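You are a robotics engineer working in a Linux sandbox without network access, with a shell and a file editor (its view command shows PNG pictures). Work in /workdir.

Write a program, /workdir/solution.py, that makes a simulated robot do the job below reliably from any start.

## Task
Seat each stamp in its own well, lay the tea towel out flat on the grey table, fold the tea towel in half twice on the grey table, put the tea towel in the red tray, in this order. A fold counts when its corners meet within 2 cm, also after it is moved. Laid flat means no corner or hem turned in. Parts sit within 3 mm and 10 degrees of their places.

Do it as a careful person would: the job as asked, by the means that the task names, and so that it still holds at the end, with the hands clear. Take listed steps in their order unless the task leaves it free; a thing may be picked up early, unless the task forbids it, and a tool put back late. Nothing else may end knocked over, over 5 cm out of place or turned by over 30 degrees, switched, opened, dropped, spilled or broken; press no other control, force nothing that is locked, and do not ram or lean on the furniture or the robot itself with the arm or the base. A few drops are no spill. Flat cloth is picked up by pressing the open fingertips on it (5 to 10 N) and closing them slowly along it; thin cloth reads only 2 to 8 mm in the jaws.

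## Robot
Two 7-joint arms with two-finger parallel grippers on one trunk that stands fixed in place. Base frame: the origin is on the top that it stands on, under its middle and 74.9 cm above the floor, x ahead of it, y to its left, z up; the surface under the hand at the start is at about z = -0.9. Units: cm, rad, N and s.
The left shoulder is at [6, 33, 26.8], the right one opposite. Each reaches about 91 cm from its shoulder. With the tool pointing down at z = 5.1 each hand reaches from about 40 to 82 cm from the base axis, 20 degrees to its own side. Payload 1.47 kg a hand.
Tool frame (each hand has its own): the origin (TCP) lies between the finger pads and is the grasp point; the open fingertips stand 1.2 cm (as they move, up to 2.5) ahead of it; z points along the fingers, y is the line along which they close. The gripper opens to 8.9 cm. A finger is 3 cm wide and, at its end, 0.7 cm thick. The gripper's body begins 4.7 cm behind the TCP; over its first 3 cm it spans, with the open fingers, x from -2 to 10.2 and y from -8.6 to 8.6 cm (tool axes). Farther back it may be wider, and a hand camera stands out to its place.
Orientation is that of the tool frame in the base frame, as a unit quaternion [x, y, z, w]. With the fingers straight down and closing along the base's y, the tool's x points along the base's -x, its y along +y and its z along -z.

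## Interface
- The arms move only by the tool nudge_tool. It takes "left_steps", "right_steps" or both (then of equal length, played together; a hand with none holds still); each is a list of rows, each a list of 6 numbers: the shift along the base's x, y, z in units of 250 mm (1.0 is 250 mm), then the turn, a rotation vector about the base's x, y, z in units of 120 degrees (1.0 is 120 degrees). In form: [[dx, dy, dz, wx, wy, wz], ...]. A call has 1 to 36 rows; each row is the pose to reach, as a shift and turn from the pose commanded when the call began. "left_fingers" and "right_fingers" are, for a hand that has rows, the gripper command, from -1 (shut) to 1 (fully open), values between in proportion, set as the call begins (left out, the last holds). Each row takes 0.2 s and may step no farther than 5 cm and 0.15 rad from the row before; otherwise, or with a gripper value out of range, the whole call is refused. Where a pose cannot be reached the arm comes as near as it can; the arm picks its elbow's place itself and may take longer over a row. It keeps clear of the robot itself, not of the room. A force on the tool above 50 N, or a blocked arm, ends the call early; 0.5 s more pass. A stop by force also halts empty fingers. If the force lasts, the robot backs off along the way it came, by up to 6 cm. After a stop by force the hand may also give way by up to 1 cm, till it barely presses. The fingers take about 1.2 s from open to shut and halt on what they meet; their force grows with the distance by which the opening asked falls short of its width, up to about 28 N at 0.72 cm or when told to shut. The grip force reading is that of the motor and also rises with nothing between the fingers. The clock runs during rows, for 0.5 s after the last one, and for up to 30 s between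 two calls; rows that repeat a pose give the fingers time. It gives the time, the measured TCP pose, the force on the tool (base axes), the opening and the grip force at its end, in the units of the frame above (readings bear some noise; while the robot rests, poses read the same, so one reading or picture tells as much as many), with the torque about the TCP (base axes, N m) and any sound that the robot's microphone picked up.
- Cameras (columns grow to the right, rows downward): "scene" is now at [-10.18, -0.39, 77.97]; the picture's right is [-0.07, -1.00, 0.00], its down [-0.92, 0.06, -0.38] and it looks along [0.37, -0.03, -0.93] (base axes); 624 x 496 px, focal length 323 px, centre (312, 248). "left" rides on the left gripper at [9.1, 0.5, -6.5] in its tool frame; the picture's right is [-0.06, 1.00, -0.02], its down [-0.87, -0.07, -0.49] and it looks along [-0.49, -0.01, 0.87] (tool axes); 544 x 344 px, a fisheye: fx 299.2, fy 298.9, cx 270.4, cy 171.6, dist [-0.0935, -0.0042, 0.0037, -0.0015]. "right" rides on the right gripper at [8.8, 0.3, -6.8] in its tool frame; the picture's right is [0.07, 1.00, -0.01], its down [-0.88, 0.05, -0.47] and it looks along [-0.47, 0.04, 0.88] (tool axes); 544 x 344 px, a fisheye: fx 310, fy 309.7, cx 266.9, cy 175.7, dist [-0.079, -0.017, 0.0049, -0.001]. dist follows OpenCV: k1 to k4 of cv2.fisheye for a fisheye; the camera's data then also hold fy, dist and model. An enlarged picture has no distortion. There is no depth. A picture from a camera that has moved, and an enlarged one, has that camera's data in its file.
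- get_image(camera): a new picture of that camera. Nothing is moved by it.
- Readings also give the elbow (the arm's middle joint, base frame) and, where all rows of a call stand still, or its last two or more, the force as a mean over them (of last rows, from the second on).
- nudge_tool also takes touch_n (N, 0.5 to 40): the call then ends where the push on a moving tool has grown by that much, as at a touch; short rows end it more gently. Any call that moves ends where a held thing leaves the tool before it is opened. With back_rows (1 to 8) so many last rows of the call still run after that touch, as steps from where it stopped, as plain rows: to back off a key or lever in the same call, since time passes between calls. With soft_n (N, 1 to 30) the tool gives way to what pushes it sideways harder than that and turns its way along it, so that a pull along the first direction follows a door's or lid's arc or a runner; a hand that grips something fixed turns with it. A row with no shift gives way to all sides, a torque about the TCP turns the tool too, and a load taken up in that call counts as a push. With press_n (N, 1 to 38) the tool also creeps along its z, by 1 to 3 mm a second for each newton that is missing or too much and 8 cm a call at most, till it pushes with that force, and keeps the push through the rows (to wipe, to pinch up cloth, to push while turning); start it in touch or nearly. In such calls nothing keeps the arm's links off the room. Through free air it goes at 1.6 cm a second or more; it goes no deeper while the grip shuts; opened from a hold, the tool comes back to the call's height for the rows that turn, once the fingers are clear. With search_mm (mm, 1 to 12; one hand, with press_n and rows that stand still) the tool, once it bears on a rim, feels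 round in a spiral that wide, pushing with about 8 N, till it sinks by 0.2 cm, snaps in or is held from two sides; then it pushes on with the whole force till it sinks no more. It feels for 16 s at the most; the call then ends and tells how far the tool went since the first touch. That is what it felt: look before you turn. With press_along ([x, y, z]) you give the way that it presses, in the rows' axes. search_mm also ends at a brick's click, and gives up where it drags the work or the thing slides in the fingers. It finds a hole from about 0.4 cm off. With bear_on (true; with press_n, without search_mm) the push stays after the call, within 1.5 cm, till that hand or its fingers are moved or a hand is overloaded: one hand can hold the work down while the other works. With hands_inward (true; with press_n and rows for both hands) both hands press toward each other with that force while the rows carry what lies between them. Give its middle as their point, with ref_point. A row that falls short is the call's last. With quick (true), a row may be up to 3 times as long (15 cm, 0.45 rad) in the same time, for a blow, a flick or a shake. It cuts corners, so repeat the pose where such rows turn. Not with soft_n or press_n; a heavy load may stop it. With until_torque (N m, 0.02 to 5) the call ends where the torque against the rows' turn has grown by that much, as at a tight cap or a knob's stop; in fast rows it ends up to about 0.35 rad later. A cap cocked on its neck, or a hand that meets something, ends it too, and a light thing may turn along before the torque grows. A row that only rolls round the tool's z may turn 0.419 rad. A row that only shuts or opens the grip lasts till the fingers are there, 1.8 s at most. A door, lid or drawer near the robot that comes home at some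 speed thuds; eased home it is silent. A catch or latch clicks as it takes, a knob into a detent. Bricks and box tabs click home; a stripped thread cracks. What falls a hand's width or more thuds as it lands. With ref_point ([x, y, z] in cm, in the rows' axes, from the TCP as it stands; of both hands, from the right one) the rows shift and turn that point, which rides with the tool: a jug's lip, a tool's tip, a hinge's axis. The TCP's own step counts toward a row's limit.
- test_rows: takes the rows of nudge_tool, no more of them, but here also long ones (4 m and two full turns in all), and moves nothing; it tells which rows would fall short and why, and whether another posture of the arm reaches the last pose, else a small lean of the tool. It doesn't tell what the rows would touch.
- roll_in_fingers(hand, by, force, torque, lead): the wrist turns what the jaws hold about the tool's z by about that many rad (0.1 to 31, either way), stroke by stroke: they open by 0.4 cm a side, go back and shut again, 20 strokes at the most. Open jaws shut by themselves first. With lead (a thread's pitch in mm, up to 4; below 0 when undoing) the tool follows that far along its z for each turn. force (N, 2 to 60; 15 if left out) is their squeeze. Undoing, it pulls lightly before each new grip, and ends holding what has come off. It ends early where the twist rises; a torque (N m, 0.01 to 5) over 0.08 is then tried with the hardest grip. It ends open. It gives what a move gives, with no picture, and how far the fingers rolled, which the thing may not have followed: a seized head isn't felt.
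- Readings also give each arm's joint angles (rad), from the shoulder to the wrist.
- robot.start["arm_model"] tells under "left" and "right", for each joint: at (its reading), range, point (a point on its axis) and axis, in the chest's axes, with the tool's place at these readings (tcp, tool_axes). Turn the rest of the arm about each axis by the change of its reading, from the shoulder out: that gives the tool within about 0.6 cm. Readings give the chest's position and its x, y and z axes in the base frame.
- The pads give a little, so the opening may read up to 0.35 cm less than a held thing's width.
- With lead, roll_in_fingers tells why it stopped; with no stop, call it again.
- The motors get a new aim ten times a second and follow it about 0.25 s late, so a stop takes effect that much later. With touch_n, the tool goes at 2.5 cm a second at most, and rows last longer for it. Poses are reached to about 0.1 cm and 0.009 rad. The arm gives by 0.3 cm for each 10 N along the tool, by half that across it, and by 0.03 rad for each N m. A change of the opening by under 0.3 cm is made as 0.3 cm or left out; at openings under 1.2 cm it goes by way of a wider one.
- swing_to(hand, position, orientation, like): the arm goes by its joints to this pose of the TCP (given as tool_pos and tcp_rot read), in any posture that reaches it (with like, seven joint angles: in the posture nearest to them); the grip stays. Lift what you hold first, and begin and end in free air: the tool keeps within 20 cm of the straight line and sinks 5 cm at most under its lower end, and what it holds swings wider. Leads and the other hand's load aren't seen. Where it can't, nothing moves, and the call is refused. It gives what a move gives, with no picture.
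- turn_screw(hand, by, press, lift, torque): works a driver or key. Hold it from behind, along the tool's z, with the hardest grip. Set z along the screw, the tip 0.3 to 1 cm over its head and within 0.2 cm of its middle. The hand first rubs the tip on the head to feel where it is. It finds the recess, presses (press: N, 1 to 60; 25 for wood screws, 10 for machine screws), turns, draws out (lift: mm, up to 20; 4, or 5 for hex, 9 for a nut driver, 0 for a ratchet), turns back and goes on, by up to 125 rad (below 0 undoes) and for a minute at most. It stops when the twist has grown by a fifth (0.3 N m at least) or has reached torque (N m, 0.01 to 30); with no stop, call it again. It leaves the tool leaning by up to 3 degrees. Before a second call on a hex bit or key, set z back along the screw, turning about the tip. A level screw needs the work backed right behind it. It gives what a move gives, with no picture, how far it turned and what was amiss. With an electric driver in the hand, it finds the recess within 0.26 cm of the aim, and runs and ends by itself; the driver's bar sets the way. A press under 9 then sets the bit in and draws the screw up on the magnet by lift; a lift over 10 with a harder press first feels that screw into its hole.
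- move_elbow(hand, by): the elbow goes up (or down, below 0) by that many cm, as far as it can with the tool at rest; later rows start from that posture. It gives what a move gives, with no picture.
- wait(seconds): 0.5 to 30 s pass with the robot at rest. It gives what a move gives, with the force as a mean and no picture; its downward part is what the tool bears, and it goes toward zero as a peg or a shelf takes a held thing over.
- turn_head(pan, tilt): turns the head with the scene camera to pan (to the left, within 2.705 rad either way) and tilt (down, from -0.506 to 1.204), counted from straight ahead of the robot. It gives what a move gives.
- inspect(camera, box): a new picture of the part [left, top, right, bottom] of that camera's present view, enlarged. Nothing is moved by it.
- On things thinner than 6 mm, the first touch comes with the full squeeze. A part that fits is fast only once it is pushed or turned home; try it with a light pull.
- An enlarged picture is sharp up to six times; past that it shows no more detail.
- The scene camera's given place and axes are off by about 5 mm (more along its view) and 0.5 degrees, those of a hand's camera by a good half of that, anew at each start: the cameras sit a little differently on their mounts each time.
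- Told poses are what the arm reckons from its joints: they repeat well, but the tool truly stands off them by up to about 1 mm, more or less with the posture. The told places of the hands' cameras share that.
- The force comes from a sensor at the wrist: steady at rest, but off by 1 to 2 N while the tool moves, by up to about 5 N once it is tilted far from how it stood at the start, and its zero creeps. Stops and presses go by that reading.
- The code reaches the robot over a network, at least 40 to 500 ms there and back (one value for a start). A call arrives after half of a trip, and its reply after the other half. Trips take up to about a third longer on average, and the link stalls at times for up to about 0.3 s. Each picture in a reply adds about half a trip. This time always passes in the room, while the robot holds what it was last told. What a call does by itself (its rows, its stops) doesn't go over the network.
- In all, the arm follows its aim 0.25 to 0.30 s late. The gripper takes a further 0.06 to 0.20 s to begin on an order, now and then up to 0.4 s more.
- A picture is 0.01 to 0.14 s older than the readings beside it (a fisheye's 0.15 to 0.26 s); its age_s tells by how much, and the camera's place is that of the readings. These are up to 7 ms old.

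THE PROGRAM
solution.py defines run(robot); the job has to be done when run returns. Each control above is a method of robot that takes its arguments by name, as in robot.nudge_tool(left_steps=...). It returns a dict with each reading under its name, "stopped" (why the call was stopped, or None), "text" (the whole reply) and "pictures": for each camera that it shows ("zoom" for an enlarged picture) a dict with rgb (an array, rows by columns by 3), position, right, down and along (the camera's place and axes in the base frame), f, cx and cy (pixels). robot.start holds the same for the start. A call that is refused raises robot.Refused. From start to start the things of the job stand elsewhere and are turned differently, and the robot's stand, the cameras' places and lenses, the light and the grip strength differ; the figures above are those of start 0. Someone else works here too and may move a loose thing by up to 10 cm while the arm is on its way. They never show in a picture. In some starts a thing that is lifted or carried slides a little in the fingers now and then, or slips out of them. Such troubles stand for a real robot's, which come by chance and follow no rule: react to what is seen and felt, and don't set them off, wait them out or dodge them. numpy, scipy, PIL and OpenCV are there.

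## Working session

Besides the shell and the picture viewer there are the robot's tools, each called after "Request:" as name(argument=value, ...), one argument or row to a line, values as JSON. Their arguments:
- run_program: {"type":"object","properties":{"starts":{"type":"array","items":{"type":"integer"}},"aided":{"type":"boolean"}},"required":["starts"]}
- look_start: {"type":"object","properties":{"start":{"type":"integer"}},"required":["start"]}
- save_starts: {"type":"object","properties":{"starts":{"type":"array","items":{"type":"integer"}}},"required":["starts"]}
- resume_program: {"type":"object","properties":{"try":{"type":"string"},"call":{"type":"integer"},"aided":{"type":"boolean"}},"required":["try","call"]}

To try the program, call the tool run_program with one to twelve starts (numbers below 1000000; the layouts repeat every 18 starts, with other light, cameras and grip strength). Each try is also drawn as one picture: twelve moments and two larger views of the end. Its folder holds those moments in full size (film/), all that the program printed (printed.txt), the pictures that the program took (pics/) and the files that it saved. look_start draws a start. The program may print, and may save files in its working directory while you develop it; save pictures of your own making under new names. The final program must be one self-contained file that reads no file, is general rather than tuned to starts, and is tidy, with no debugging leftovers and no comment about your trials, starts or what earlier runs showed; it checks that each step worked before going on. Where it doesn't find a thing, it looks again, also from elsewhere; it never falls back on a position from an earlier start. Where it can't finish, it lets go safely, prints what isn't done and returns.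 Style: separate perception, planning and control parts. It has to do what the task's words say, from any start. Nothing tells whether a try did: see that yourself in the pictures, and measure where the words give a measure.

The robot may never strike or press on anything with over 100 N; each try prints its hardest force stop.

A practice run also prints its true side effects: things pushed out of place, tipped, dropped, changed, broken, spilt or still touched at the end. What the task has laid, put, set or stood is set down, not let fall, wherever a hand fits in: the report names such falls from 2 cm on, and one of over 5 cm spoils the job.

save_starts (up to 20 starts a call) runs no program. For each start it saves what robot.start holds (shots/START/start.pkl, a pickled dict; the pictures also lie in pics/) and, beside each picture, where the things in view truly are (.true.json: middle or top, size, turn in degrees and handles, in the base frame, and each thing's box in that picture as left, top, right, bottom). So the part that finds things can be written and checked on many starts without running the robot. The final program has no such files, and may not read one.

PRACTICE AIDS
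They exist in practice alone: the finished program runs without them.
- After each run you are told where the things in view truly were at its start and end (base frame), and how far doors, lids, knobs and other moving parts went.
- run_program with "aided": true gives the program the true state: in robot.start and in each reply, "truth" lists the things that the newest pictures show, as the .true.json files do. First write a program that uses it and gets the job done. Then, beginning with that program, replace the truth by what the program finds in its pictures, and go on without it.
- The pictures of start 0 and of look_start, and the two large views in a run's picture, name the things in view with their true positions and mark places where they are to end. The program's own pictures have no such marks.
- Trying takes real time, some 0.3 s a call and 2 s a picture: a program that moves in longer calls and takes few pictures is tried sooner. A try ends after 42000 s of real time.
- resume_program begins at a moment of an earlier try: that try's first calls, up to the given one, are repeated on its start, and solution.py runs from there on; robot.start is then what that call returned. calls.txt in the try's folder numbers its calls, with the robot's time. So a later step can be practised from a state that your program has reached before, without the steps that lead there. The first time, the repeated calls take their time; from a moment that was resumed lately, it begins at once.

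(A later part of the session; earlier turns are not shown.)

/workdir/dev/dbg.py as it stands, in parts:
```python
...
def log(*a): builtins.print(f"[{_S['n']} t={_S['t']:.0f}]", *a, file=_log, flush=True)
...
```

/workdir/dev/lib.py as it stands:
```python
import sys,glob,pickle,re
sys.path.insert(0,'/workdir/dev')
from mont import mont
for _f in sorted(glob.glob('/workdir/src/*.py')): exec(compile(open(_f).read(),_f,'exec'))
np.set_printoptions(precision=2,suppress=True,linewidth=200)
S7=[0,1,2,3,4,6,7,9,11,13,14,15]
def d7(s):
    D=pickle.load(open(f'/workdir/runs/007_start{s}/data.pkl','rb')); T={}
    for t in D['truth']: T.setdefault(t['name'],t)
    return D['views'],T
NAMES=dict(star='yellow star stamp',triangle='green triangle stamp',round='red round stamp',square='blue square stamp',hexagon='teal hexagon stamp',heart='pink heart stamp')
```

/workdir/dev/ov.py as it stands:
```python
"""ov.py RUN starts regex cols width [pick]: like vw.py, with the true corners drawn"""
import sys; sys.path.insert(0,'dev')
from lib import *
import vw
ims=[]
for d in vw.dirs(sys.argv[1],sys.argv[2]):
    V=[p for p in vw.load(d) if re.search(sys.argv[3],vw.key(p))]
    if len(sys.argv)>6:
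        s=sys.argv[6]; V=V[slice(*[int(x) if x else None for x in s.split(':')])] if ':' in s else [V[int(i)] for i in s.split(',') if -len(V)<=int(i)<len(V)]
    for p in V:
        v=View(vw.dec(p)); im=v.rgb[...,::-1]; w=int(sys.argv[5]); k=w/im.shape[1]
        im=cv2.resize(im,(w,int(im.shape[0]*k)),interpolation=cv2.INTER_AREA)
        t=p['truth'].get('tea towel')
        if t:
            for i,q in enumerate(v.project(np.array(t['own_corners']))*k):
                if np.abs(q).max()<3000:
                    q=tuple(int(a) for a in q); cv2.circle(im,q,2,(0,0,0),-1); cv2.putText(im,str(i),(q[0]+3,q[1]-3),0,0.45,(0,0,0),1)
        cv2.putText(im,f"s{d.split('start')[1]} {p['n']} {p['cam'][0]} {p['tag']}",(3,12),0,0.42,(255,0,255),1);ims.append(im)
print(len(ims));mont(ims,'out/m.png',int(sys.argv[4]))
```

Request:
run_program(
  starts=[1,5,6,7,8,10,11,12,13,14],
  aided=true,
)

```text
start 1: the program ran to its end; ended at 317 s after 185 calls; force stops 0; side effects: gift tray was pushed out of place; picture: runs/025_start1/film.png
truly, at the start (base frame, cm): yellow star stamp middle [42.1, -38.3, 2.0], turned 102.0 degrees; green triangle stamp middle [56.6, -28.7, 1.4], turned -71.0 degrees; red round stamp middle [44.3, -45.3, 2.0], turned 54.0 degrees; blue square stamp middle [47.6, -29.3, 2.0], turned 0.0 degrees; teal hexagon stamp middle [41.4, -30.6, 2.0], turned 18.0 degrees; pink heart stamp middle [54.4, -41.9, 2.0], turned 113.0 degrees; tea towel middle [36.3, 5.9, 1.3], its own corners [[22.9, 2.3, -0.5], [39.0, 1.6, -0.5], [46.1, 12.9, -0.5], [31.4, 5.8, 3.9]], 23% lying open; grey table top [19.7, -2.9, -0.6], turned -90.0 degrees; red tray top [38.5, 32.2, -0.2], turned -90.0 degrees; wooden stamp holder middle [32.7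, -39.7, 1.1], turned 102.0 degrees; grey project board middle [39.2, -38.3, -0.1], turned 102.0 degrees; red tray middle [38.5, 32.2, 0.8], turned 90.0 degrees
truly, at the end (base frame, cm): yellow star stamp middle [42.1, -38.3, 2.0], turned 102.0 degrees; green triangle stamp middle [56.6, -28.7, 1.4], turned -71.0 degrees; red round stamp middle [44.3, -45.3, 2.0], turned 54.0 degrees; blue square stamp middle [47.6, -29.3, 2.0], turned 0.0 degrees; teal hexagon stamp middle [41.4, -30.6, 2.0], turned 18.0 degrees; pink heart stamp middle [54.4, -41.9, 2.0], turned 113.0 degrees; tea towel middle [39.2, 3.6, -0.4], its own corners [[54.6, -17.9, -0.5], [53.4, 25.3, -0.5], [23.8, 20.5, -0.5], [23.7, -15.7, -0.5]], 91% lying open; grey table top [19.7, -2.9, -0.6], turned -90.0 degrees; red tray top [38.3, 43.8, -0.2], turned -89.0 degrees; grey project board middle [39.2, -38.3, -0.1], turned 102.0 degrees; wooden stamp holder middle [32.7, -39.7, 1.1], turned 102.0 degrees; red tray middle [38.3, 43.8, 0.8], turned 91.0 degrees

start 5: the program ran to its end; ended at 340 s after 221 calls; force stops 0; side effects: gift tray was pushed out of place; picture: runs/025_start5/film.png
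truly, at the start (base frame, cm): yellow star stamp middle [42.9, -33.9, 1.7], turned 98.0 degrees; green triangle stamp middle [46.4, -44.1, 1.7], turned -27.0 degrees; red round stamp middle [44.5, -38.9, 1.7], turned 155.0 degrees; blue square stamp middle [51.3, -44.1, 1.7], turned 30.0 degrees; teal hexagon stamp middle [52.2, -35.2, 1.7], turned 96.0 degrees; pink heart stamp middle [54.3, -46.7, 1.7], turned -57.0 degrees; tea towel middle [31.9, -6.5, 0.9], its own corners [[17.9, -12.1, -0.9], [33.5, -11.4, -0.8], [42.2, 0.8, -0.9], [24.5, -0.9, -0.7]], 26% lying open; grey table top [18.4, -6.3, -0.9], turned -90.0 degrees; red tray top [38.6, 23.5, -0.5], turned -103.0 degrees; wooden stamp holder middle [31.3, -43.0, 0.8], turned 105.0 degrees; grey project board middle [38.4, -41.1, -0.4], turned 105.0 degrees; red tray middle [38.6, 23.5, 0.6], turned 77.0 degrees
truly, at the end (base frame, cm): yellow star stamp middle [42.9, -33.9, 1.7], turned 98.0 degrees; green triangle stamp middle [46.4, -44.1, 1.7], turned -27.0 degrees; red round stamp middle [44.5, -38.9, 1.7], turned 155.0 degrees; blue square stamp middle [51.3, -44.1, 1.7], turned 30.0 degrees; teal hexagon stamp middle [52.2, -35.2, 1.7], turned 96.0 degrees; pink heart stamp middle [54.3, -46.7, 1.7], turned -57.0 degrees; tea towel middle [39.9, 28.8, 0.5], its own corners [[47.9, 24.1, -0.4], [45.4, 18.6, -0.4], [44.5, 14.9, -0.4], [50.0, 25.3, 0.4]], 27% lying open; grey table top [18.4, -6.3, -0.9], turned -90.0 degrees; red tray top [40.1, 25.3, -0.5], turned -1.0 degrees; grey project board middle [38.4, -41.1, -0.4], turned 105.0 degrees; wooden stamp holder middle [31.3, -43.0, 0.8], turned 105.0 degrees; red tray middle [40.1, 25.3, 0.6], turned 179.0 degrees

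start 6: the program ran to its end; ended at 399 s after 221 calls; force stops 0; side effects: gift tray was pushed out of place; picture: runs/025_start6/film.png
truly, at the start (base frame, cm): yellow star stamp middle [47.5, -40.0, 1.9], turned -80.0 degrees; green triangle stamp middle [55.0, -26.3, 1.3], turned 37.0 degrees; red round stamp middle [44.9, -45.6, 1.9], turned 6.0 degrees; blue square stamp middle [44.5, -35.4, 1.9], turned -171.0 degrees; teal hexagon stamp middle [42.0, -25.0, 1.3], turned -167.0 degrees; pink heart stamp middle [54.6, -47.6, 1.3], turned -46.0 degrees; tea towel middle [36.6, 2.1, 1.5], its own corners [[22.9, -2.1, -0.5], [39.3, -3.5, -0.5], [46.2, 9.2, -0.5], [30.8, 5.6, -0.5]], 24% lying open; grey table top [21.7, -0.2, -0.6], turned -93.0 degrees; red tray top [41.6, 27.7, -0.2], turned -78.0 degrees; wooden stamp holder middle [33.4, -35.4, 1.1], turned 80.0 degrees; grey project board middle [39.9, -36.3, 0.0], turned 80.0 degrees; red tray middle [41.6, 27.7, 0.9], turned 102.0 degrees
truly, at the end (base frame, cm): yellow star stamp middle [47.5, -40.0, 1.9], turned -80.0 degrees; green triangle stamp middle [55.0, -26.3, 1.3], turned 37.0 degrees; red round stamp middle [44.9, -45.6, 1.9], turned 6.0 degrees; blue square stamp middle [44.5, -35.4, 1.9], turned -171.0 degrees; teal hexagon stamp middle [42.0, -25.0, 1.3], turned -167.0 degrees; pink heart stamp middle [54.6, -47.6, 1.3], turned -46.0 degrees; tea towel middle [40.9, 27.8, 0.9], its own corners [[42.2, 23.9, -0.1], [46.4, 15.5, -0.1], [46.5, 14.5, 0.3], [44.5, 24.7, -0.1]], 27% lying open; grey table top [21.7, -0.2, -0.6], turned -93.0 degrees; red tray top [39.8, 24.9, -0.2], turned 0.0 degrees; grey project board middle [39.9, -36.3, 0.0], turned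 80.0 degrees; wooden stamp holder middle [33.4, -35.4, 1.1], turned 80.0 degrees; red tray middle [39.8, 24.9, 0.9], turned 180.0 degrees

start 7: the program ran to its end; ended at 240 s after 140 calls; force stops 0; side effects: gift tray was pushed out of place; picture: runs/025_start7/film.png
truly, at the start (base frame, cm): yellow star stamp middle [44.3, -30.9, 1.7], turned -177.0 degrees; green triangle stamp middle [55.9, -26.2, 1.0], turned 146.0 degrees; red round stamp middle [43.6, -37.9, 1.7], turned -130.0 degrees; blue square stamp middle [54.2, -35.8, 1.7], turned 77.0 degrees; teal hexagon stamp middle [44.0, -42.8, 1.7], turned 8.0 degrees; pink heart stamp middle [51.0, -41.9, 1.7], turned 76.0 degrees; tea towel middle [31.4, -1.1, 1.5], its own corners [[18.7, -6.5, -0.7], [34.2, -5.1, -0.7], [39.2, 7.2, -0.7], [26.7, 3.7, -0.7]], 20% lying open; grey table top [20.1, -3.5, -0.8], turned -87.0 degrees; red tray top [39.9, 23.5, -0.4], turned -104.0 degrees; wooden stamp holder middle [33.4, -39.0, 0.5], turned 98.0 degrees; grey project board middle [40.4, -38.0, -0.2], turned 98.0 degrees; red tray middle [39.9, 23.5, 0.6], turned 76.0 degrees
truly, at the end (base frame, cm): yellow star stamp middle [44.3, -30.9, 1.7], turned -177.0 degrees; green triangle stamp middle [55.9, -26.2, 1.0], turned 146.0 degrees; red round stamp middle [43.6, -37.9, 1.7], turned -130.0 degrees; blue square stamp middle [54.2, -35.8, 1.7], turned 77.0 degrees; teal hexagon stamp middle [44.0, -42.8, 1.7], turned 8.0 degrees; pink heart stamp middle [51.0, -41.9, 1.7], turned 76.0 degrees; tea towel middle [38.6, 0.7, -0.6], its own corners [[21.6, 21.1, -0.7], [24.1, -21.2, -0.7], [54.5, -20.6, -0.7], [52.0, 22.6, -0.7]], 94% lying open; grey table top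 [20.1, -3.5, -0.8], turned -87.0 degrees; red tray top [40.0, 40.7, -0.4], turned -87.0 degrees; grey project board middle [40.4, -38.0, -0.2], turned 98.0 degrees; red tray middle [40.0, 40.7, 0.6], turned 93.0 degrees; wooden stamp holder middle [33.4, -39.0, 0.5], turned 98.0 degrees

start 8: the program ran to its end; ended at 226 s after 136 calls; force stops 0; side effects: gift tray was pushed out of place; picture: runs/025_start8/film.png
truly, at the start (base frame, cm): yellow star stamp middle [42.7, -35.4, 2.4], turned 15.0 degrees; green triangle stamp middle [50.7, -36.9, 2.4], turned -59.0 degrees; red round stamp middle [40.7, -50.2, 2.4], turned 71.0 degrees; blue square stamp middle [52.8, -48.7, 2.4], turned -66.0 degrees; teal hexagon stamp middle [52.9, -41.2, 2.4], turned -31.0 degrees; pink heart stamp middle [42.9, -42.4, 2.4], turned 65.0 degrees; tea towel middle [35.5, -10.5, 1.9], its own corners [[22.3, -14.1, -0.1], [34.6, -16.2, 0.0], [44.3, -2.9, -0.1], [31.0, -3.8, 0.0]], 21% lying open; grey table top [21.2, -6.4, -0.2], turned -93.0 degrees; red tray top [42.2, 23.5, 0.2], turned -103.0 degrees; wooden stamp holder middle [32.5, -41.5, 1.5], turned 87.0 degrees; grey project board middle [39.6, -41.9, 0.3], turned 87.0 degrees; red tray middle [42.2, 23.5, 1.2], turned 77.0 degrees
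truly, at the end (base frame, cm): yellow star stamp middle [42.7, -35.4, 2.4], turned 15.0 degrees; green triangle stamp middle [50.7, -36.9, 2.4], turned -59.0 degrees; red round stamp middle [40.7, -50.2, 2.4], turned 71.0 degrees; blue square stamp middle [52.8, -48.7, 2.4], turned -66.0 degrees; teal hexagon stamp middle [52.9, -41.2, 2.4], turned -31.0 degrees; pink heart stamp middle [42.9, -42.4, 2.4], turned 65.0 degrees; tea towel middle [39.4, -0.6, 0.2], its own corners [[25.4, 20.8, -0.1], [26.1, -21.0, 0.0], [56.4, -21.3, -0.1], [50.7, 20.7, -0.1]], 90% lying open; grey table top [21.2, -6.4, -0.2], turned -93.0 degrees; red tray top [42.1, 40.5, 0.2], turned -93.0 degrees; red tray middle [42.1, 40.5, 1.2], turned 87.0 degrees; grey project board middle [39.6, -41.9, 0.3], turned 87.0 degrees; wooden stamp holder middle [32.5, -41.5, 1.5], turned 87.0 degrees; dauber middle [52.4, 64.9, 2.5], turned -93.0 degrees

start 10: the program ran to its end; ended at 341 s after 168 calls; force stops 0; side effects: gift tray was pushed out of place; picture: runs/025_start10/film.png
truly, at the start (base frame, cm): yellow star stamp middle [60.6, -44.5, 1.6], turned 72.0 degrees; green triangle stamp middle [60.0, -30.2, 1.6], turned -23.0 degrees; red round stamp middle [51.4, -46.2, 1.6], turned -124.0 degrees; blue square stamp middle [57.8, -39.1, 1.6], turned -34.0 degrees; teal hexagon stamp middle [52.4, -29.2, 1.6], turned -177.0 degrees; pink heart stamp middle [49.3, -36.0, 1.6], turned 121.0 degrees; tea towel middle [38.3, -5.8, 1.1], its own corners [[25.5, -11.7, -0.7], [41.1, -10.2, -0.7], [46.4, 2.0, -0.7], [30.9, -7.3, 2.4]], 23% lying open; grey table top [23.0, -2.7, -0.8], turned -86.0 degrees; red tray top [43.1, 31.4, -0.4], turned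 -85.0 degrees; wooden stamp holder middle [38.4, -35.7, 0.4], turned 86.0 degrees; grey project board middle [45.7, -36.2, -0.3], turned 86.0 degrees
truly, at the end (base frame, cm): yellow star stamp middle [60.6, -44.5, 1.6], turned 72.0 degrees; green triangle stamp middle [60.0, -30.2, 1.6], turned -23.0 degrees; red round stamp middle [51.4, -46.2, 1.6], turned -124.0 degrees; blue square stamp middle [57.8, -39.1, 1.6], turned -34.0 degrees; teal hexagon stamp middle [52.4, -29.2, 1.6], turned -177.0 degrees; pink heart stamp middle [49.3, -36.0, 1.6], turned 121.0 degrees; tea towel middle [43.3, 1.9, -0.6], its own corners [[25.2, 21.7, -0.7], [29.7, -21.1, -0.7], [60.7, -17.7, -0.6], [56.4, 24.7, -0.7]], 99% lying open; grey table top [23.0, -2.7, -0.8], turned -86.0 degrees; red tray top [43.1, 40.2, -0.4], turned -86.0 degrees; grey project board middle [45.7, -36.2, -0.3], turned 86.0 degrees; wooden stamp holder middle [38.4, -35.7, 0.4], turned 86.0 degrees; red tray middle [43.1, 40.2, 0.8], turned 94.0 degrees

start 11: the program ran to its end; ended at 246 s after 144 calls; force stops 0; side effects: gift tray was pushed out of place; picture: runs/025_start11/film.png
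truly, at the start (base frame, cm): yellow star stamp middle [49.7, -28.1, 1.8], turned -87.0 degrees; green triangle stamp middle [57.1, -26.5, 1.2], turned -95.0 degrees; red round stamp middle [53.4, -33.3, 1.8], turned -140.0 degrees; blue square stamp middle [58.0, -39.8, 1.5], turned -6.0 degrees; teal hexagon stamp middle [45.0, -46.0, 1.8], turned -116.0 degrees; pink heart stamp middle [52.8, -46.5, 1.8], turned -138.0 degrees; tea towel middle [40.4, 1.9, 1.1], its own corners [[26.6, -3.9, -0.8], [42.4, -3.5, -0.8], [48.3, 9.5, -0.8], [38.3, 7.2, -0.8]], 24% lying open; grey table top [21.0, -2.4, -0.9], turned -89.0 degrees; red tray top [40.6, 27.5, -0.5], turned -88.0 degrees; grey project board middle [40.6, -37.6, -0.4], turned 97.0 degrees; wooden stamp holder middle [33.3, -38.5, 0.7], turned 97.0 degrees; red tray middle [40.6, 27.5, 0.6], turned 92.0 degrees
truly, at the end (base frame, cm): yellow star stamp middle [49.7, -28.1, 1.8], turned -87.0 degrees; green triangle stamp middle [57.1, -26.5, 1.2], turned -95.0 degrees; red round stamp middle [53.4, -33.3, 1.8], turned -140.0 degrees; blue square stamp middle [58.0, -39.8, 1.5], turned -6.0 degrees; teal hexagon stamp middle [45.0, -46.0, 1.8], turned -116.0 degrees; pink heart stamp middle [52.8, -46.5, 1.8], turned -138.0 degrees; tea towel middle [38.1, 0.3, -0.7], its own corners [[22.2, 21.6, -0.8], [23.0, -21.2, -0.8], [53.6, -20.7, -0.4], [52.3, 20.9, 0.1]], 98% lying open; grey table top [21.0, -2.4, -0.9], turned -89.0 degrees; red tray top [40.6, 39.5, -0.5], turned -89.0 degrees; grey project board middle [40.6, -37.6, -0.4], turned 97.0 degrees; red tray middle [40.6, 39.5, 0.6], turned 91.0 degrees; wooden stamp holder middle [33.3, -38.5, 0.7], turned 97.0 degrees

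start 12: the program ran to its end; ended at 264 s after 154 calls; force stops 0; side effects: gift tray was pushed out of place; picture: runs/025_start12/film.png
truly, at the start (base frame, cm): yellow star stamp middle [43.6, -39.9, 1.9], turned -104.0 degrees; green triangle stamp middle [41.3, -45.0, 1.9], turned 110.0 degrees; red round stamp middle [52.2, -32.1, 1.9], turned -37.0 degrees; blue square stamp middle [44.5, -32.2, 1.9], turned -144.0 degrees; teal hexagon stamp middle [42.1, -25.1, 1.4], turned -91.0 degrees; pink heart stamp middle [52.1, -46.2, 1.9], turned -150.0 degrees; tea towel middle [32.8, -1.4, 1.5], its own corners [[19.0, -5.0, -0.4], [34.6, -5.8, -0.4], [42.3, 4.7, -0.4], [25.2, -0.3, 3.3]], 21% lying open; grey table top [19.5, -2.0, -0.5], turned -89.0 degrees; red tray top [38.7, 29.9, -0.1], turned -80.0 degrees; wooden stamp holder middle [32.7, -37.2, 0.7], turned 90.0 degrees; grey project board middle [39.7, -37.2, 0.0], turned 90.0 degrees; red tray middle [38.7, 29.9, 1.0], turned 100.0 degrees
truly, at the end (base frame, cm): yellow star stamp middle [43.6, -39.9, 1.9], turned -104.0 degrees; green triangle stamp middle [41.3, -45.0, 1.9], turned 110.0 degrees; red round stamp middle [52.2, -32.1, 1.9], turned -37.0 degrees; blue square stamp middle [44.5, -32.2, 1.9], turned -144.0 degrees; teal hexagon stamp middle [42.1, -25.1, 1.4], turned -91.0 degrees; pink heart stamp middle [52.1, -46.2, 1.9], turned -150.0 degrees; tea towel middle [37.9, -0.9, -0.3], its own corners [[23.5, 20.5, 0.6], [21.1, -21.6, -0.4], [51.8, -22.0, -0.4], [54.4, 19.8, -0.4]], 98% lying open; grey table top [19.5, -2.0, -0.5], turned -89.0 degrees; red tray top [38.6, 39.6, -0.1], turned -89.0 degrees; grey project board middle [39.7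, -37.2, 0.0], turned 90.0 degrees; red tray middle [38.6, 39.6, 1.0], turned 91.0 degrees; wooden stamp holder middle [32.7, -37.2, 0.7], turned 90.0 degrees

start 13: the program ran to its end; ended at 414 s after 236 calls; force stops 0; side effects: gift tray was pushed out of place; picture: runs/025_start13/film.png
truly, at the start (base frame, cm): yellow star stamp middle [49.1, -45.7, 1.8], turned 59.0 degrees; green triangle stamp middle [54.8, -34.2, 1.3], turned 81.0 degrees; red round stamp middle [42.9, -51.0, 1.7], turned -143.0 degrees; blue square stamp middle [47.1, -37.9, 1.8], turned 73.0 degrees; teal hexagon stamp middle [44.0, -32.1, 1.8], turned 153.0 degrees; pink heart stamp middle [42.3, -38.6, 1.8], turned 48.0 degrees; tea towel middle [35.1, -4.3, 1.5], its own corners [[21.5, -7.3, -0.6], [34.2, -10.3, -0.6], [43.0, 4.0, -0.6], [28.8, -4.9, 4.6]], 20% lying open; grey table top [21.9, -3.3, -0.7], turned -95.0 degrees; red tray top [45.7, 23.0, -0.3], turned -87.0 degrees; wooden stamp holder middle [30.3, -40.1, 0.6], turned 90.0 degrees; grey project board middle [37.4, -40.1, -0.2], turned 90.0 degrees; red tray middle [45.7, 23.0, 0.9], turned 93.0 degrees
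truly, at the end (base frame, cm): yellow star stamp middle [49.1, -45.7, 1.8], turned 59.0 degrees; green triangle stamp middle [54.8, -34.2, 1.3], turned 81.0 degrees; red round stamp middle [42.9, -51.0, 1.7], turned -143.0 degrees; blue square stamp middle [47.1, -37.9, 1.8], turned 73.0 degrees; teal hexagon stamp middle [44.0, -32.1, 1.8], turned 153.0 degrees; pink heart stamp middle [42.3, -38.6, 1.8], turned 48.0 degrees; tea towel middle [41.1, 25.3, 1.0], its own corners [[37.6, 20.7, -0.2], [44.4, 12.6, -0.2], [46.8, 11.5, -0.2], [40.8, 22.1, -0.2]], 27% lying open; grey table top [21.9, -3.3, -0.7], turned -95.0 degrees; red tray top [40.0, 24.0, -0.3], turned 0.0 degrees; grey project board middle [37.4, -40.1, -0.2], turned 90.0 degrees; wooden stamp holder middle [30.3, -40.1, 0.6], turned 90.0 degrees; red tray middle [40.0, 24.0, 0.9], turned 180.0 degrees

start 14: the program ran to its end; ended at 215 s after 135 calls; force stops 0; side effects: gift tray was pushed out of place; picture: runs/025_start14/film.png
truly, at the start (base frame, cm): yellow star stamp middle [52.0, -43.4, 1.9], turned 55.0 degrees; green triangle stamp middle [57.9, -30.7, 1.6], turned -86.0 degrees; red round stamp middle [47.4, -36.3, 1.9], turned 131.0 degrees; blue square stamp middle [44.8, -45.6, 1.9], turned 125.0 degrees; teal hexagon stamp middle [44.6, -25.6, 1.6], turned -101.0 degrees; pink heart stamp middle [59.1, -43.7, 1.3], turned -51.0 degrees; tea towel middle [37.9, -5.7, 1.8], its own corners [[24.2, -10.5, -0.4], [37.0, -12.1, -0.4], [45.7, 2.8, -0.4], [30.7, -5.2, 2.7]], 21% lying open; grey table top [20.7, -3.6, -0.5], turned -87.0 degrees; red tray top [42.4, 28.7, -0.1], turned -81.0 degrees; wooden stamp holder middle [35.5, -37.3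, 0.8], turned 93.0 degrees; grey project board middle [42.2, -36.9, 0.0], turned 93.0 degrees; red tray middle [42.4, 28.7, 1.0], turned 99.0 degrees
truly, at the end (base frame, cm): yellow star stamp middle [52.0, -43.4, 1.9], turned 55.0 degrees; green triangle stamp middle [57.9, -30.7, 1.6], turned -86.0 degrees; red round stamp middle [47.4, -36.3, 1.9], turned 131.0 degrees; blue square stamp middle [44.8, -45.6, 1.9], turned 125.0 degrees; teal hexagon stamp middle [44.6, -25.6, 1.6], turned -101.0 degrees; pink heart stamp middle [59.1, -43.7, 1.3], turned -51.0 degrees; tea towel middle [38.8, -1.0, -0.4], its own corners [[22.2, 19.2, -0.4], [24.6, -22.4, -0.4], [54.7, -22.0, -0.4], [52.3, 20.5, -0.4]], 95% lying open; grey table top [20.7, -3.6, -0.5], turned -87.0 degrees; red tray top [42.4, 38.9, -0.1], turned -87.0 degrees; grey project board middle [42.2, -36.9, 0.0], turned 93.0 degrees; red tray middle [42.4, 38.9, 1.0], turned 93.0 degrees; wooden stamp holder middle [35.5, -37.3, 0.8], turned 93.0 degrees
```

```bash
cd /workdir; cat > dev/sl.sh <<'E'
# sl.sh RUN starts...: short logs
r=$1; shift
for s in "$@"; do echo "== $s"; grep -h "SPAN\|SETBACK\|SHEET\|END\|SHORT\|FLAT\|FOLD\| IN \|HOME\|DONE" runs/$(printf %03d $r)_start$s/log.txt | sed 's/SHEET \[\[.*\]\] sides/S/; s/ t=[0-9]*//; s/; the commanded pose is now the measured one//; s/\(\.[0-9]\)[0-9]*/\1/g; s/  */ /g' | cut -c1-130; done
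E
sh dev/sl.sh 25 1 5 6 7 8 10 11 12 13 14
```

```text
== 1
[62] SPAN 43.6
[84] SPAN 34.9
[95] S [21.3 41.0 33.6 43.3] skew 1.6 gaps [1.2 0.0 1.4 1.5 ] dent 0.5
[100] SETBACK the hands would meet ['_move', 'move', '_mind_hands']
[119] SHORT left [ 53.4 -11.7 3.5] None at [ 53.1 -11.5 2.9] 3.1 shift pinch
[137] SPAN 46.9
[160] SPAN 33.8
[171] S [29.9 39.8 31.5 44.3 ] skew 0.8 gaps [1.1 1.9 0.8 0.3] dent 1.5
[171] SETBACK the hands would meet ['_move', 'move', '_mind_hands']
[179] SETBACK the hands would meet ['_move', 'move', '_mind_hands']
== 5
[62] SPAN 46.9
[84] SPAN 34.9
[95] S [31.3 40.8 31.3 42.3] skew -3.1 gaps [1. 0.4 0.6 1.1] dent 0.7
[105] S [30.9 43.3 31.3 41.3] skew -2.9 gaps [0.9 0.0 0.5 0.9] dent 0.5
[114] S [30.3 42.6 31.5 43.3 ] skew -2.1 gaps [0.5 0.0 0.5 0.8] dent 0.4
[123] S [30.9 43.3 31.8 43.1] skew -0.3 gaps [0.5 0.2 0.0 0.5] dent 0.3
[123] FLAT 0
[142] S [31.5 21.1 32.2 21.1] skew 1.9 gaps [1.8 0.1 0.9 0.3] dent 0.7
[142] FOLD1 d01 d32 2.2 0.9 all 32.0
[173] S [15.8 20.7 16.7 23.0] skew 0.5 gaps [2.4 0.1 1.0 1.0] dent 0.7
[173] FOLD2 d01 d32 2.6 1.9 all 2.6
[196] S [15.8 20.8 16.6 23.1] skew 0.5 gaps [2.3 0.1 1.0 1.0] dent 0.7
[212] IN d01 d32 6.0 11.8 all 11.8
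[221] SETBACK the tray was not found ['put_back', 'g', 'find']
[221] END Setback('the tray was not found') 
== 6
[63] SPAN 46.9
[85] SPAN 34.9
[96] S [31.3 41.3 30.8 42.7] skew -3.1 gaps [0.6 0.6 0.8 0.9 ] dent 1.1
[106] S [30.8 43.6 31.3 41.9] skew -2.1 gaps [0.6 0.0 0.8 0.7] dent 0.6
[115] S [30.0 43.2 31.6 43.7] skew -1.8 gaps [0.3 0.1 0.6 1.0] dent 0.4
[124] S [30.4 43.8 31.7 43.7] skew -0.7 gaps [0.2 0.1 0.3 0.8] dent 0.7
[124] FLAT 0
[142] S [31.0 22.2 32.9 21.9] skew 1.3 gaps [0.0 0.3 1.2 0.6] dent 0.3
[142] FOLD1 d01 d32 1.0 0.6 all 31.7
[173] S [19.8 21.6 15.4 26.5] skew 5.7 gaps [4.4 0.2 0.0 0.3] dent 1.9
[173] FOLD2 d01 d32 11.4 16.2 all 16.2
[196] S [19.8 21.6 15.4 26.7] skew 5.7 gaps [4.5 0.2 0.0 0.3] dent 1.9
[212] IN d01 d32 9.4 10.4 all 10.4
[221] SETBACK the tray was not found ['put_back', 'g', 'find']
[221] END Setback('the tray was not found') 
== 7
[62] SPAN 44.6
[84] SPAN 33.8
[95] S [28.7 41.8 31.7 42.2 ] skew -0.8 gaps [1.1 0.2 0.5 0.8] dent 1.5
[109] S [30.5 42.7 30.9 41.6] skew -1.1 gaps [0.6 0.4 0.0 0.4] dent 1.3
[118] S [29.9 42.3 31.3 43.0] skew -1.3 gaps [0.5 0.4 0.0 0.7] dent 1.3
[118] SETBACK the hands would meet ['_move', 'move', '_mind_hands']
[126] SETBACK the hands would meet ['_move', 'move', '_mind_hands']
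[134] SETBACK the hands would meet ['_move', 'move', '_mind_hands']
== 8
[61] SPAN 27.9
[83] SPAN 33.3
[94] S [26.3 40.7 32.0 40.4] skew -3.2 gaps [1.3 1.6 2.1 1.0] dent 1.5
[104] SETBACK the hands would meet ['_move', 'move', '_mind_hands']
[116] SETBACK the hands would meet ['_move', 'move', '_mind_hands']
[129] SETBACK the hands would meet ['_move', 'move', '_mind_hands']
== 10
[61] SPAN 38.8
[83] SPAN 34.8
[94] S [29.4 41.7 31.4 41.6] skew -3.2 gaps [0.1 1. 0.4 1.1] dent 0.8
[113] S [30.3 42.5 30.9 42.1] skew -2.9 gaps [0.0 0.3 0.2 0.8] dent 0.6
[122] S [31. 43.1 31.2 42.9] skew -1.0 gaps [0.2 0.2 0.2 0.6] dent 0.2
[131] S [31.2 43.3 31.3 42.9] skew -0.5 gaps [0.2 0.2 0.2 0.6] dent 0.2
[131] FLAT 0
[153] SETBACK the hands would meet ['_move', 'move', '_mind_hands']
[162] SETBACK the hands would meet ['_move', 'move', '_mind_hands']
== 11
[62] SPAN 40.8
[84] SPAN 36.3
[95] S [31.1 42.3 30.6 41.8] skew -3.8 gaps [1.7 0.3 1.1 1.3] dent 0.4
[104] S [30.4 42.5 30.7 43.0] skew -3.7 gaps [1.5 0.3 1.2 0.9] dent 0.5
[113] S [30.8 43.6 31.2 43.2] skew -1.6 gaps [1.4 0.1 0.3 0.7] dent 0.4
[122] S [31.6 43.8 31.4 43.4] skew -0.3 gaps [1.6 0.2 0.3 0.6 ] dent 0.5
[122] SETBACK a corner or a hem is turned in ['run', 'run2', '_smooth']
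[130] SETBACK the hands would meet ['_move', 'move', '_mind_hands']
[138] SETBACK the hands would meet ['_move', 'move', '_mind_hands']
== 12
[61] SPAN 42.2
[84] SPAN 34.9
[95] S [30.1 42.0 31.0 42.0] skew -3.7 gaps [0.4 0.7 0.6 1.5] dent 0.6
[104] S [30.5 43.3 30.9 42.8] skew -1.9 gaps [0.2 0.6 0.3 1.1] dent 0.7
[113] S [31.1 43.7 31.3 43.5] skew -1.3 gaps [0.2 0.7 0.3 1.6 ] dent 3.6
[122] S [31.5 43.7 31.3 43.6] skew -0.1 gaps [0.3 0.6 0.3 1.2] dent 3.6
[122] SETBACK a corner or a hem is turned in ['run', 'run2', '_smooth']
[134] SETBACK the hands would meet ['_move', 'move', '_mind_hands']
[147] SETBACK the hands would meet ['_move', 'move', '_mind_hands']
== 13
[57] SETBACK stopped in row 2 (right hand): the held thing left the tool ['shift', '_move', 'move']
[71] SPAN 41.5
[93] SPAN 34.8
[104] S [30.3 40.7 31.1 42.1] skew -3.1 gaps [0.5 1.2 1.1 0.7] dent 0.9
[113] S [30.3 43.2 31.1 41.1] skew -2.5 gaps [0.5 0.8 0.8 0.3] dent 0.8
[122] S [29.9 42.4 31.2 43.3] skew -2.0 gaps [0.3 0.6 0.5 0.3] dent 0.4
[131] S [30.8 42.4 30.8 43.2] skew -1.4 gaps [0.4 0.3 0.6 0.0] dent 0.9
[141] S [30.9 43.2 31.1 43.1] skew -0.2 gaps [0.4 0.3 0.3 0.1] dent 0.7
[141] FLAT 0
[159] S [30.8 21.5 31.8 21.9] skew 1.4 gaps [0.0 0.3 0.8 0.2] dent 0.6
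[159] FOLD1 d01 d32 0.9 1.1 all 32.2
[189] S [24.5 21.0 14.5 33.8] skew 13.8 gaps [7.1 0.5 0.2 0.1] dent 1.8
[189] FOLD2 d01 d32 21.9 24.7 all 24.7
[211] S [20.2 23.5 14.6 27.0] skew 5.4 gaps [2.5 2.3 0.3 0.0] dent 2.3
[227] IN d01 d32 10.6 12.2 all 13.0
[236] SETBACK the tray was not found ['put_back', 'g', 'find']
[236] END Setback('the tray was not found') 
== 14
[62] SPAN 44.5
[84] SPAN 35.0
[95] S [30.1 41.8 31.1 42.1] skew -2.3 gaps [0.7 0.8 0.6 0.8] dent 0.5
[104] S [30.2 43.5 31.0 41.5] skew -2.4 gaps [0.4 0.7 0.6 0.6] dent 0.2
[113] S [29.6 42.8 31.2 43.5] skew -2.5 gaps [0.3 0.8 0.3 0.9] dent 0.5
[113] SETBACK the hands would meet ['_move', 'move', '_mind_hands']
[121] SETBACK the hands would meet ['_move', 'move', '_mind_hands']
[129] SETBACK the hands would meet ['_move', 'move', '_mind_hands']
```

```bash
cd /workdir && grep -h " TR " runs/025_start5/log.txt | sed 's/ t=[0-9]*//; s/, / /g; s/None/-/g' | cut -c1-190; echo; grep -h " TR " runs/025_start6/log.txt | sed 's/ t=[0-9]*//; s/, / /g; s/None/-/g' | cut -c1-190 | sed -n 3,10p; echo;  grep -h " TR " runs/025_start13/log.txt | sed 's/ t=[0-9]*//; s/, / /g; s/None/-/g' | cut -c1-190 | sed -n 3,10p; python3 dev/ov.py 25 5,6,13 'first_fold|second_fold|put_back' 5 380 :
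```

```text
[144]   TR 4.5 - [[37.8 14.7 13.0] [40.0 -8.2 13.0]] [4.52 4.52] [[24.1 -8.4 -0.8] [23.1 -6.4 -0.7] [54.5 -5.3 -0.7] [55.1 -4.7 -0.8]]
[146]   TR - - [[38.2 11.7 2.3] [39.7 -5.2 2.4]] [4.52 4.52] [[24.1 -8.4 -0.8] [23.1 -6.4 -0.7] [54.5 -5.3 -0.7] [55.1 -4.7 -0.8]]
[148]   TR - 10 [[38.4 11.6 1.6] [39.8 -5.0 1.6]] [4.47 4.55] [[24.2 -8.1 -0.8] [23.3 -6.1 -0.7] [54.4 -5.2 -0.7] [55.1 -4.6 -0.8]]
[150]   TR 1.25 10 [[38.4 11.6 1.8] [39.9 -4.8 1.8]] [1.13 1.36] [[26.2 -8.2 -0.8] [25.2 -6.1 -0.7] [52.8 -5.3 -0.7] [53.5 -4.7 -0.8]]
[152]   TR 0.5 - [[38.4 11.5 1.7] [39.9 -4.8 1.8]] [0.49 1.04] [[26.2 -8.0 -0.8] [25.2 -6.0 -0.7] [52.7 -5.3 -0.7] [53.4 -4.7 -0.8]]
[154]   TR 0 - [[38.3 11.6 1.8] [39.8 -4.9 1.9]] [0.32 1.04] [[26.3 -8.0 -0.8] [25.3 -6.0 -0.7] [52.7 -5.2 -0.7] [53.3 -4.7 -0.8]]
[156]   TR 0 - [[38.3 11.6 1.8] [39.8 -4.9 1.9]] [0.32 1.04] [[26.3 -8.0 -0.8] [25.3 -6.0 -0.7] [52.7 -5.2 -0.7] [53.3 -4.7 -0.8]]
[158]   TR - - [[38.2 11.7 3.1] [39.6 -5.1 3.0]] [0.32 0.41] [[26.4 -7.9 -0.8] [25.5 -6.0 -0.7] [52.1 -5.5 -0.7] [53.1 -4.8 -0.8]]
[160]   TR - - [[49.9 3.1 19.1] [50.0 -13.8 19.1]] [0.32 0.41] [[48.8 -14.9 2.1] [49.2 -12.9 2.2] [50.9 -15.6 4.3] [51.2 -14.4 2.6]]
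[162]   TR - - [[29.7 3.2 2.8] [29.7 -13.7 2.8]] [0.32 0.41] [[43.4 -15.2 -0.9] [41.6 -13.3 -0.9] [41.9 -15.6 -0.5] [43.5 -14.6 -0.5]]
[164]   TR 2.5 - [[29.7 3.2 2.8] [29.5 -14.0 2.7]] [2.52 2.52] [[43.4 -15.3 -0.9] [41.6 -13.4 -0.9] [41.9 -15.7 -0.6] [43.5 -14.7 -0.5]]
[166]   TR - - [[29.6 3.4 11.6] [29.5 -13.9 11.7]] [2.52 2.52] [[43.4 -15.3 -0.9] [41.6 -13.4 -0.9] [41.9 -15.7 -0.6] [43.5 -14.7 -0.5]]
[169]   TR - - [[46.0 29.8 23.0] [46.0 -30.0 23.0]] [2.52 2.52] [[43.4 -15.3 -0.9] [41.6 -13.4 -0.9] [41.9 -15.7 -0.6] [43.5 -14.7 -0.5]]
[171]   TR 8.9 - [[46.0 29.9 23.0] [29.9 -5.2 37.8]] [2.52 8.87] [[43.4 -15.3 -0.9] [41.6 -13.4 -0.9] [41.9 -15.7 -0.6] [43.5 -14.7 -0.5]]
[198]   TR 4.5 - [[29.2 6.1 13.0] [28.4 -16.8 13.0]] [4.52 4.47] [[43.4 -15.3 -0.9] [41.6 -13.4 -0.9] [41.9 -15.7 -0.6] [43.5 -14.7 -0.5]]
[200]   TR - - [[29.1 3.2 2.8] [28.5 -13.7 2.7]] [4.52 4.47] [[43.4 -15.3 -0.9] [41.6 -13.4 -0.9] [41.9 -15.7 -0.6] [43.5 -14.7 -0.5]]
[202]   TR 0 - [[29.1 3.2 2.8] [28.5 -13.7 2.7]] [0.32 0.23] [[43.3 -15.2 -0.9] [41.5 -13.3 -0.9] [40.6 -16.1 -0.7] [43.4 -14.6 -0.5]]
[204]   TR - - [[48.0 33.7 21.0] [47.7 16.8 21.2]] [0.32 0.23] [[47.6 23.4 -0.4] [47.6 18.9 3.1] [46.4 15.2 6.2] [49.6 23.9 -0.4]]
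[206]   TR - - [[32.7 34.0 3.2] [32.4 16.9 3.1]] [0.35 0.23] [[47.9 24.1 -0.4] [45.4 18.6 -0.4] [44.5 14.9 -0.4] [49.8 25.1 0.9]]
[208]   TR 2.3 - [[32.6 34.0 3.1] [32.3 16.9 3.1]] [2.23 2.23] [[47.9 24.1 -0.4] [45.4 18.6 -0.4] [44.5 14.9 -0.4] [50.0 25.3 0.4]]
[210]   TR - - [[32.5 34.0 12.1] [32.4 16.9 12.0]] [2.23 2.23] [[47.9 24.1 -0.4] [45.4 18.6 -0.4] [44.5 14.9 -0.4] [50.0 25.3 0.4]]
[212]   TR - - [[46.0 30.0 23.1] [45.9 -29.9 23.0]] [2.23 2.23] [[47.9 24.1 -0.4] [45.4 18.6 -0.4] [44.5 14.9 -0.4] [50.0 25.3 0.4]]

[148]   TR - 10 [[38.6 11.5 2.0] [38.6 -5.1 2.0]] [4.59 4.56] [[21.9 -6.9 -0.5] [22.6 -7.7 -0.5] [53.5 -7.4 -0.2] [53.1 -7.0 -0.5]]
[150]   TR 1.25 10 [[38.6 11.4 2.2] [38.7 -5.0 2.2]] [1.24 1.33] [[23.7 -7.2 -0.5] [24.5 -7.9 -0.4] [52.2 -7.7 -0.2] [51.6 -7.4 -0.5]]
[152]   TR 0.5 - [[38.6 11.4 2.2] [38.8 -5.0 2.2]] [0.65 0.43] [[23.9 -7.3 -0.5] [24.8 -8.0 -0.4] [52.2 -7.7 -0.2] [51.6 -7.4 -0.5]]
[154]   TR 0 - [[38.5 11.5 2.2] [38.6 -5.0 2.2]] [0.59 0.25] [[23.9 -7.3 -0.5] [24.7 -8.0 -0.4] [52.2 -7.7 -0.2] [51.6 -7.4 -0.5]]
[156]   TR 0 - [[38.5 11.5 2.2] [38.6 -5.0 2.2]] [0.59 0.25] [[23.9 -7.3 -0.5] [24.7 -8.0 -0.4] [52.2 -7.7 -0.2] [51.6 -7.4 -0.5]]
[158]   TR - - [[38.3 11.6 3.5] [38.5 -5.3 3.4]] [0.59 0.25] [[23.7 -7.1 -0.5] [24.5 -7.8 -0.5] [52.1 -7.6 -0.2] [51.6 -7.4 -0.5]]
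[160]   TR - - [[50.0 3.6 19.4] [49.9 -13.4 19.5]] [0.59 0.25] [[40.5 -5.1 -0.5] [50.9 -14.7 2.7] [51.2 -15.8 3.3] [49.8 -1.6 -0.5]]
[162]   TR - - [[29.5 3.4 3.2] [29.6 -13.5 3.0]] [0.59 0.25] [[35.8 -5.6 -0.5] [42.2 -15.0 -0.5] [43.1 -16.0 -0.2] [46.3 -0.1 -0.5]]

[165]   TR - 10 [[38.5 10.4 1.8] [38.7 -6.4 1.9]] [4.55 4.55] [[22.1 -8.0 -0.6] [22.7 -8.5 -0.3] [54.2 -8.5 -0.6] [53.1 -8.1 -0.6]]
[167]   TR 1.25 10 [[38.6 10.3 2.0] [38.7 -6.3 2.1]] [1.09 1.29] [[23.9 -8.2 -0.6] [24.5 -8.7 -0.3] [52.8 -8.6 -0.6] [51.8 -8.2 -0.6]]
[169]   TR 0.5 - [[38.5 10.3 2.0] [38.7 -6.3 2.0]] [0.53 0.53] [[24.1 -8.1 -0.6] [24.7 -8.5 -0.3] [52.6 -8.4 -0.5] [51.7 -7.9 -0.6]]
[171]   TR 0 - [[38.4 10.4 2.0] [38.6 -6.4 2.0]] [0.23 0.23] [[24.1 -8.1 -0.6] [24.7 -8.5 -0.3] [52.6 -8.4 -0.5] [51.7 -7.9 -0.6]]
[173]   TR 0 - [[38.4 10.4 2.0] [38.6 -6.4 2.0]] [0.23 0.23] [[24.1 -8.1 -0.6] [24.7 -8.5 -0.3] [52.6 -8.4 -0.5] [51.7 -7.9 -0.6]]
[175]   TR - - [[38.3 10.5 3.3] [38.5 -6.5 3.3]] [0.23 0.23] [[24.1 -8.1 -0.6] [24.7 -8.5 -0.3] [52.7 -8.2 -0.5] [51.8 -7.8 -0.6]]
[177]   TR - - [[50.0 2.4 19.3] [50.1 -14.6 19.3]] [0.23 0.23] [[37.5 3.4 -0.6] [49.8 -16.1 2.6] [50.2 -16.8 2.4] [51.6 6.4 -0.5]]
[179]   TR - - [[29.5 2.4 3.1] [29.5 -14.5 3.0]] [0.23 0.23] [[33.1 3.9 -0.6] [42.1 -16.1 -0.6] [43.7 -17.0 -0.6] [48.4 7.2 -0.5]]
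15
```

View /workdir/out/m.png

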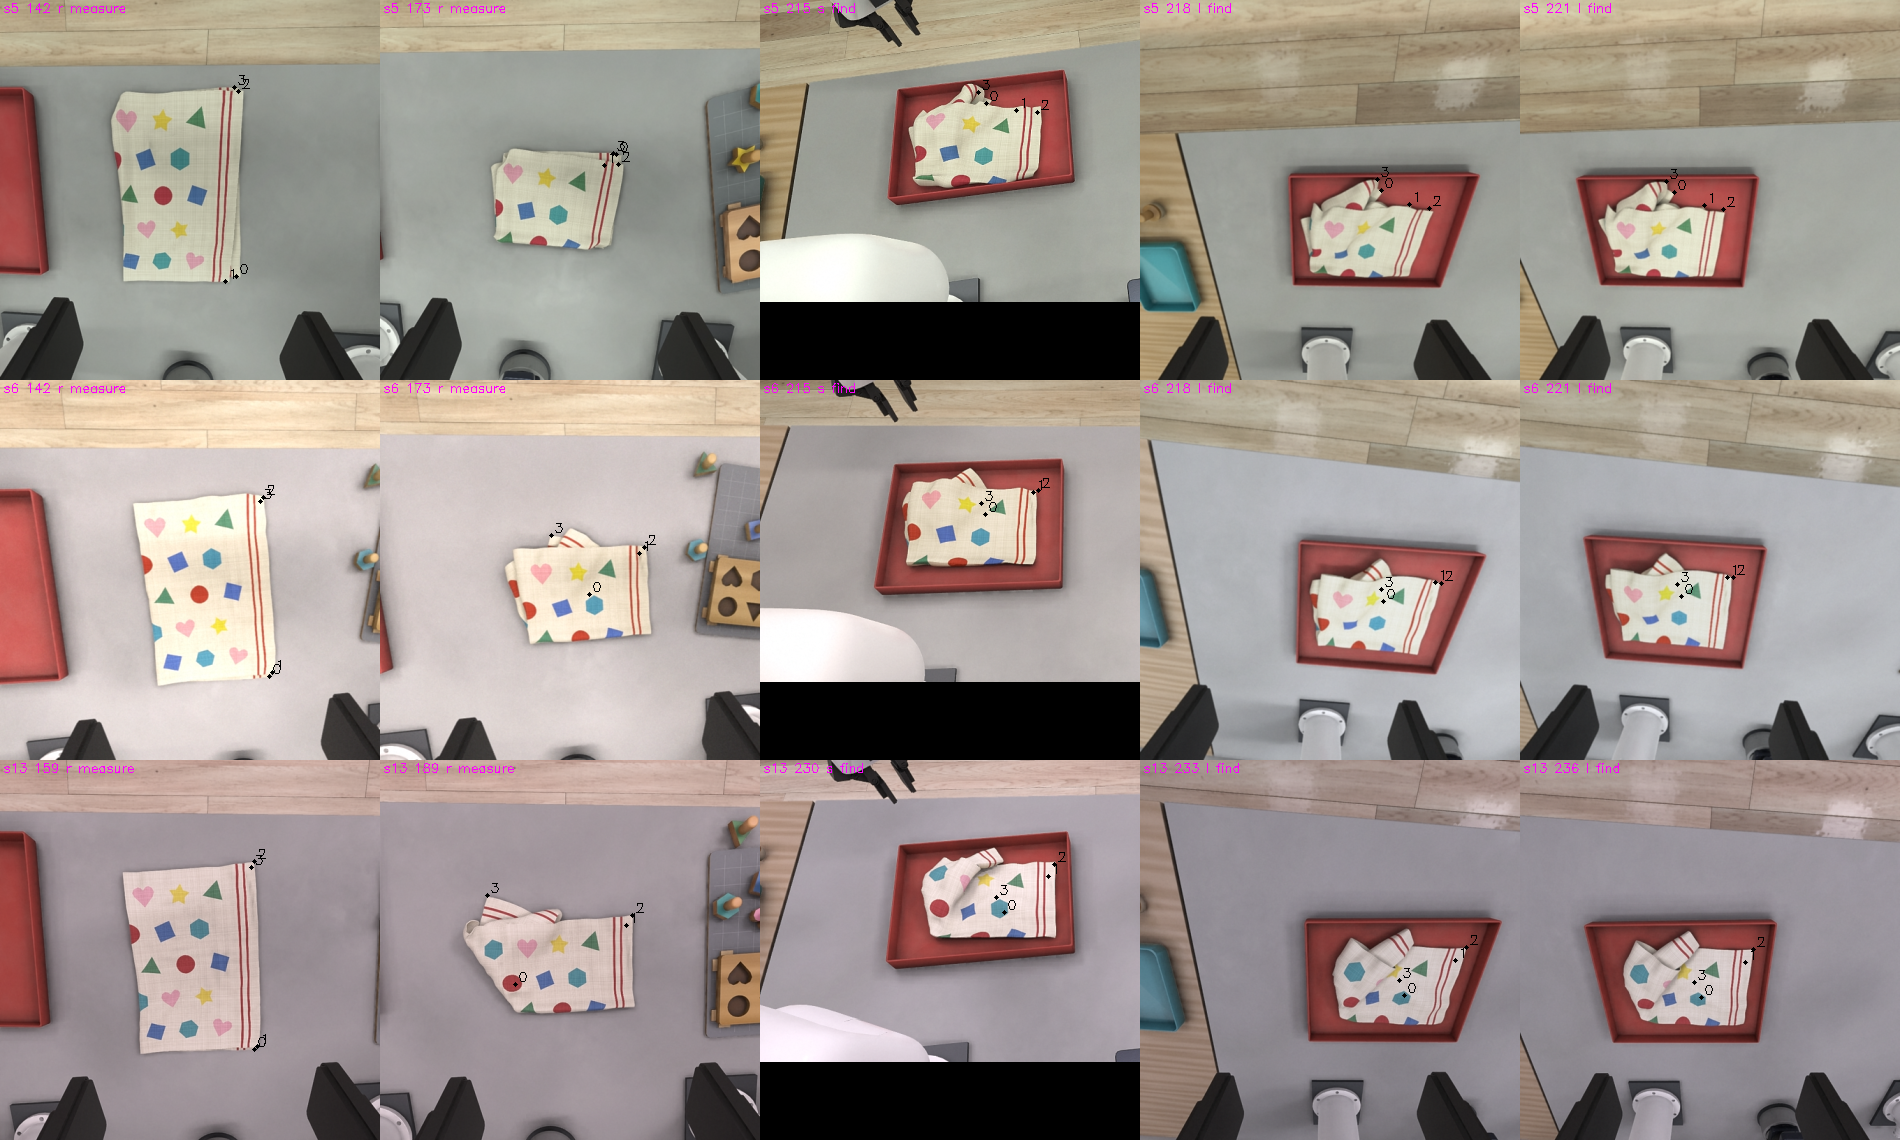

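```bash
cd /workdir; python3 dev/ov.py 25 1 'look|_take|measure' 4 440 5: ; grep -h "PINCH" runs/025_start1/log.txt | cut -c1-100
```

```text
10
[45 t=64] PINCH True [('l', [26.0, 1.1, 3.4], 0.41, 5.1)]
[59 t=85] PINCH True [('r', [46.0, 8.9, 3.2], 0.23, 26.8)]
[81 t=128] PINCH True [('r', [36.8, 2.5, 3.3], 0.23, 26.9)]
[119 t=198] PINCH True [('l', [53.2, -11.5, 3.0], 0.23, 26.8)]
[134 t=227] PINCH True [('r', [27.9, 5.7, 3.3], 0.32, 27.3)]
[157 t=270] PINCH True [('r', [38.7, 3.6, 3.2], 0.23, 26.7)]
```

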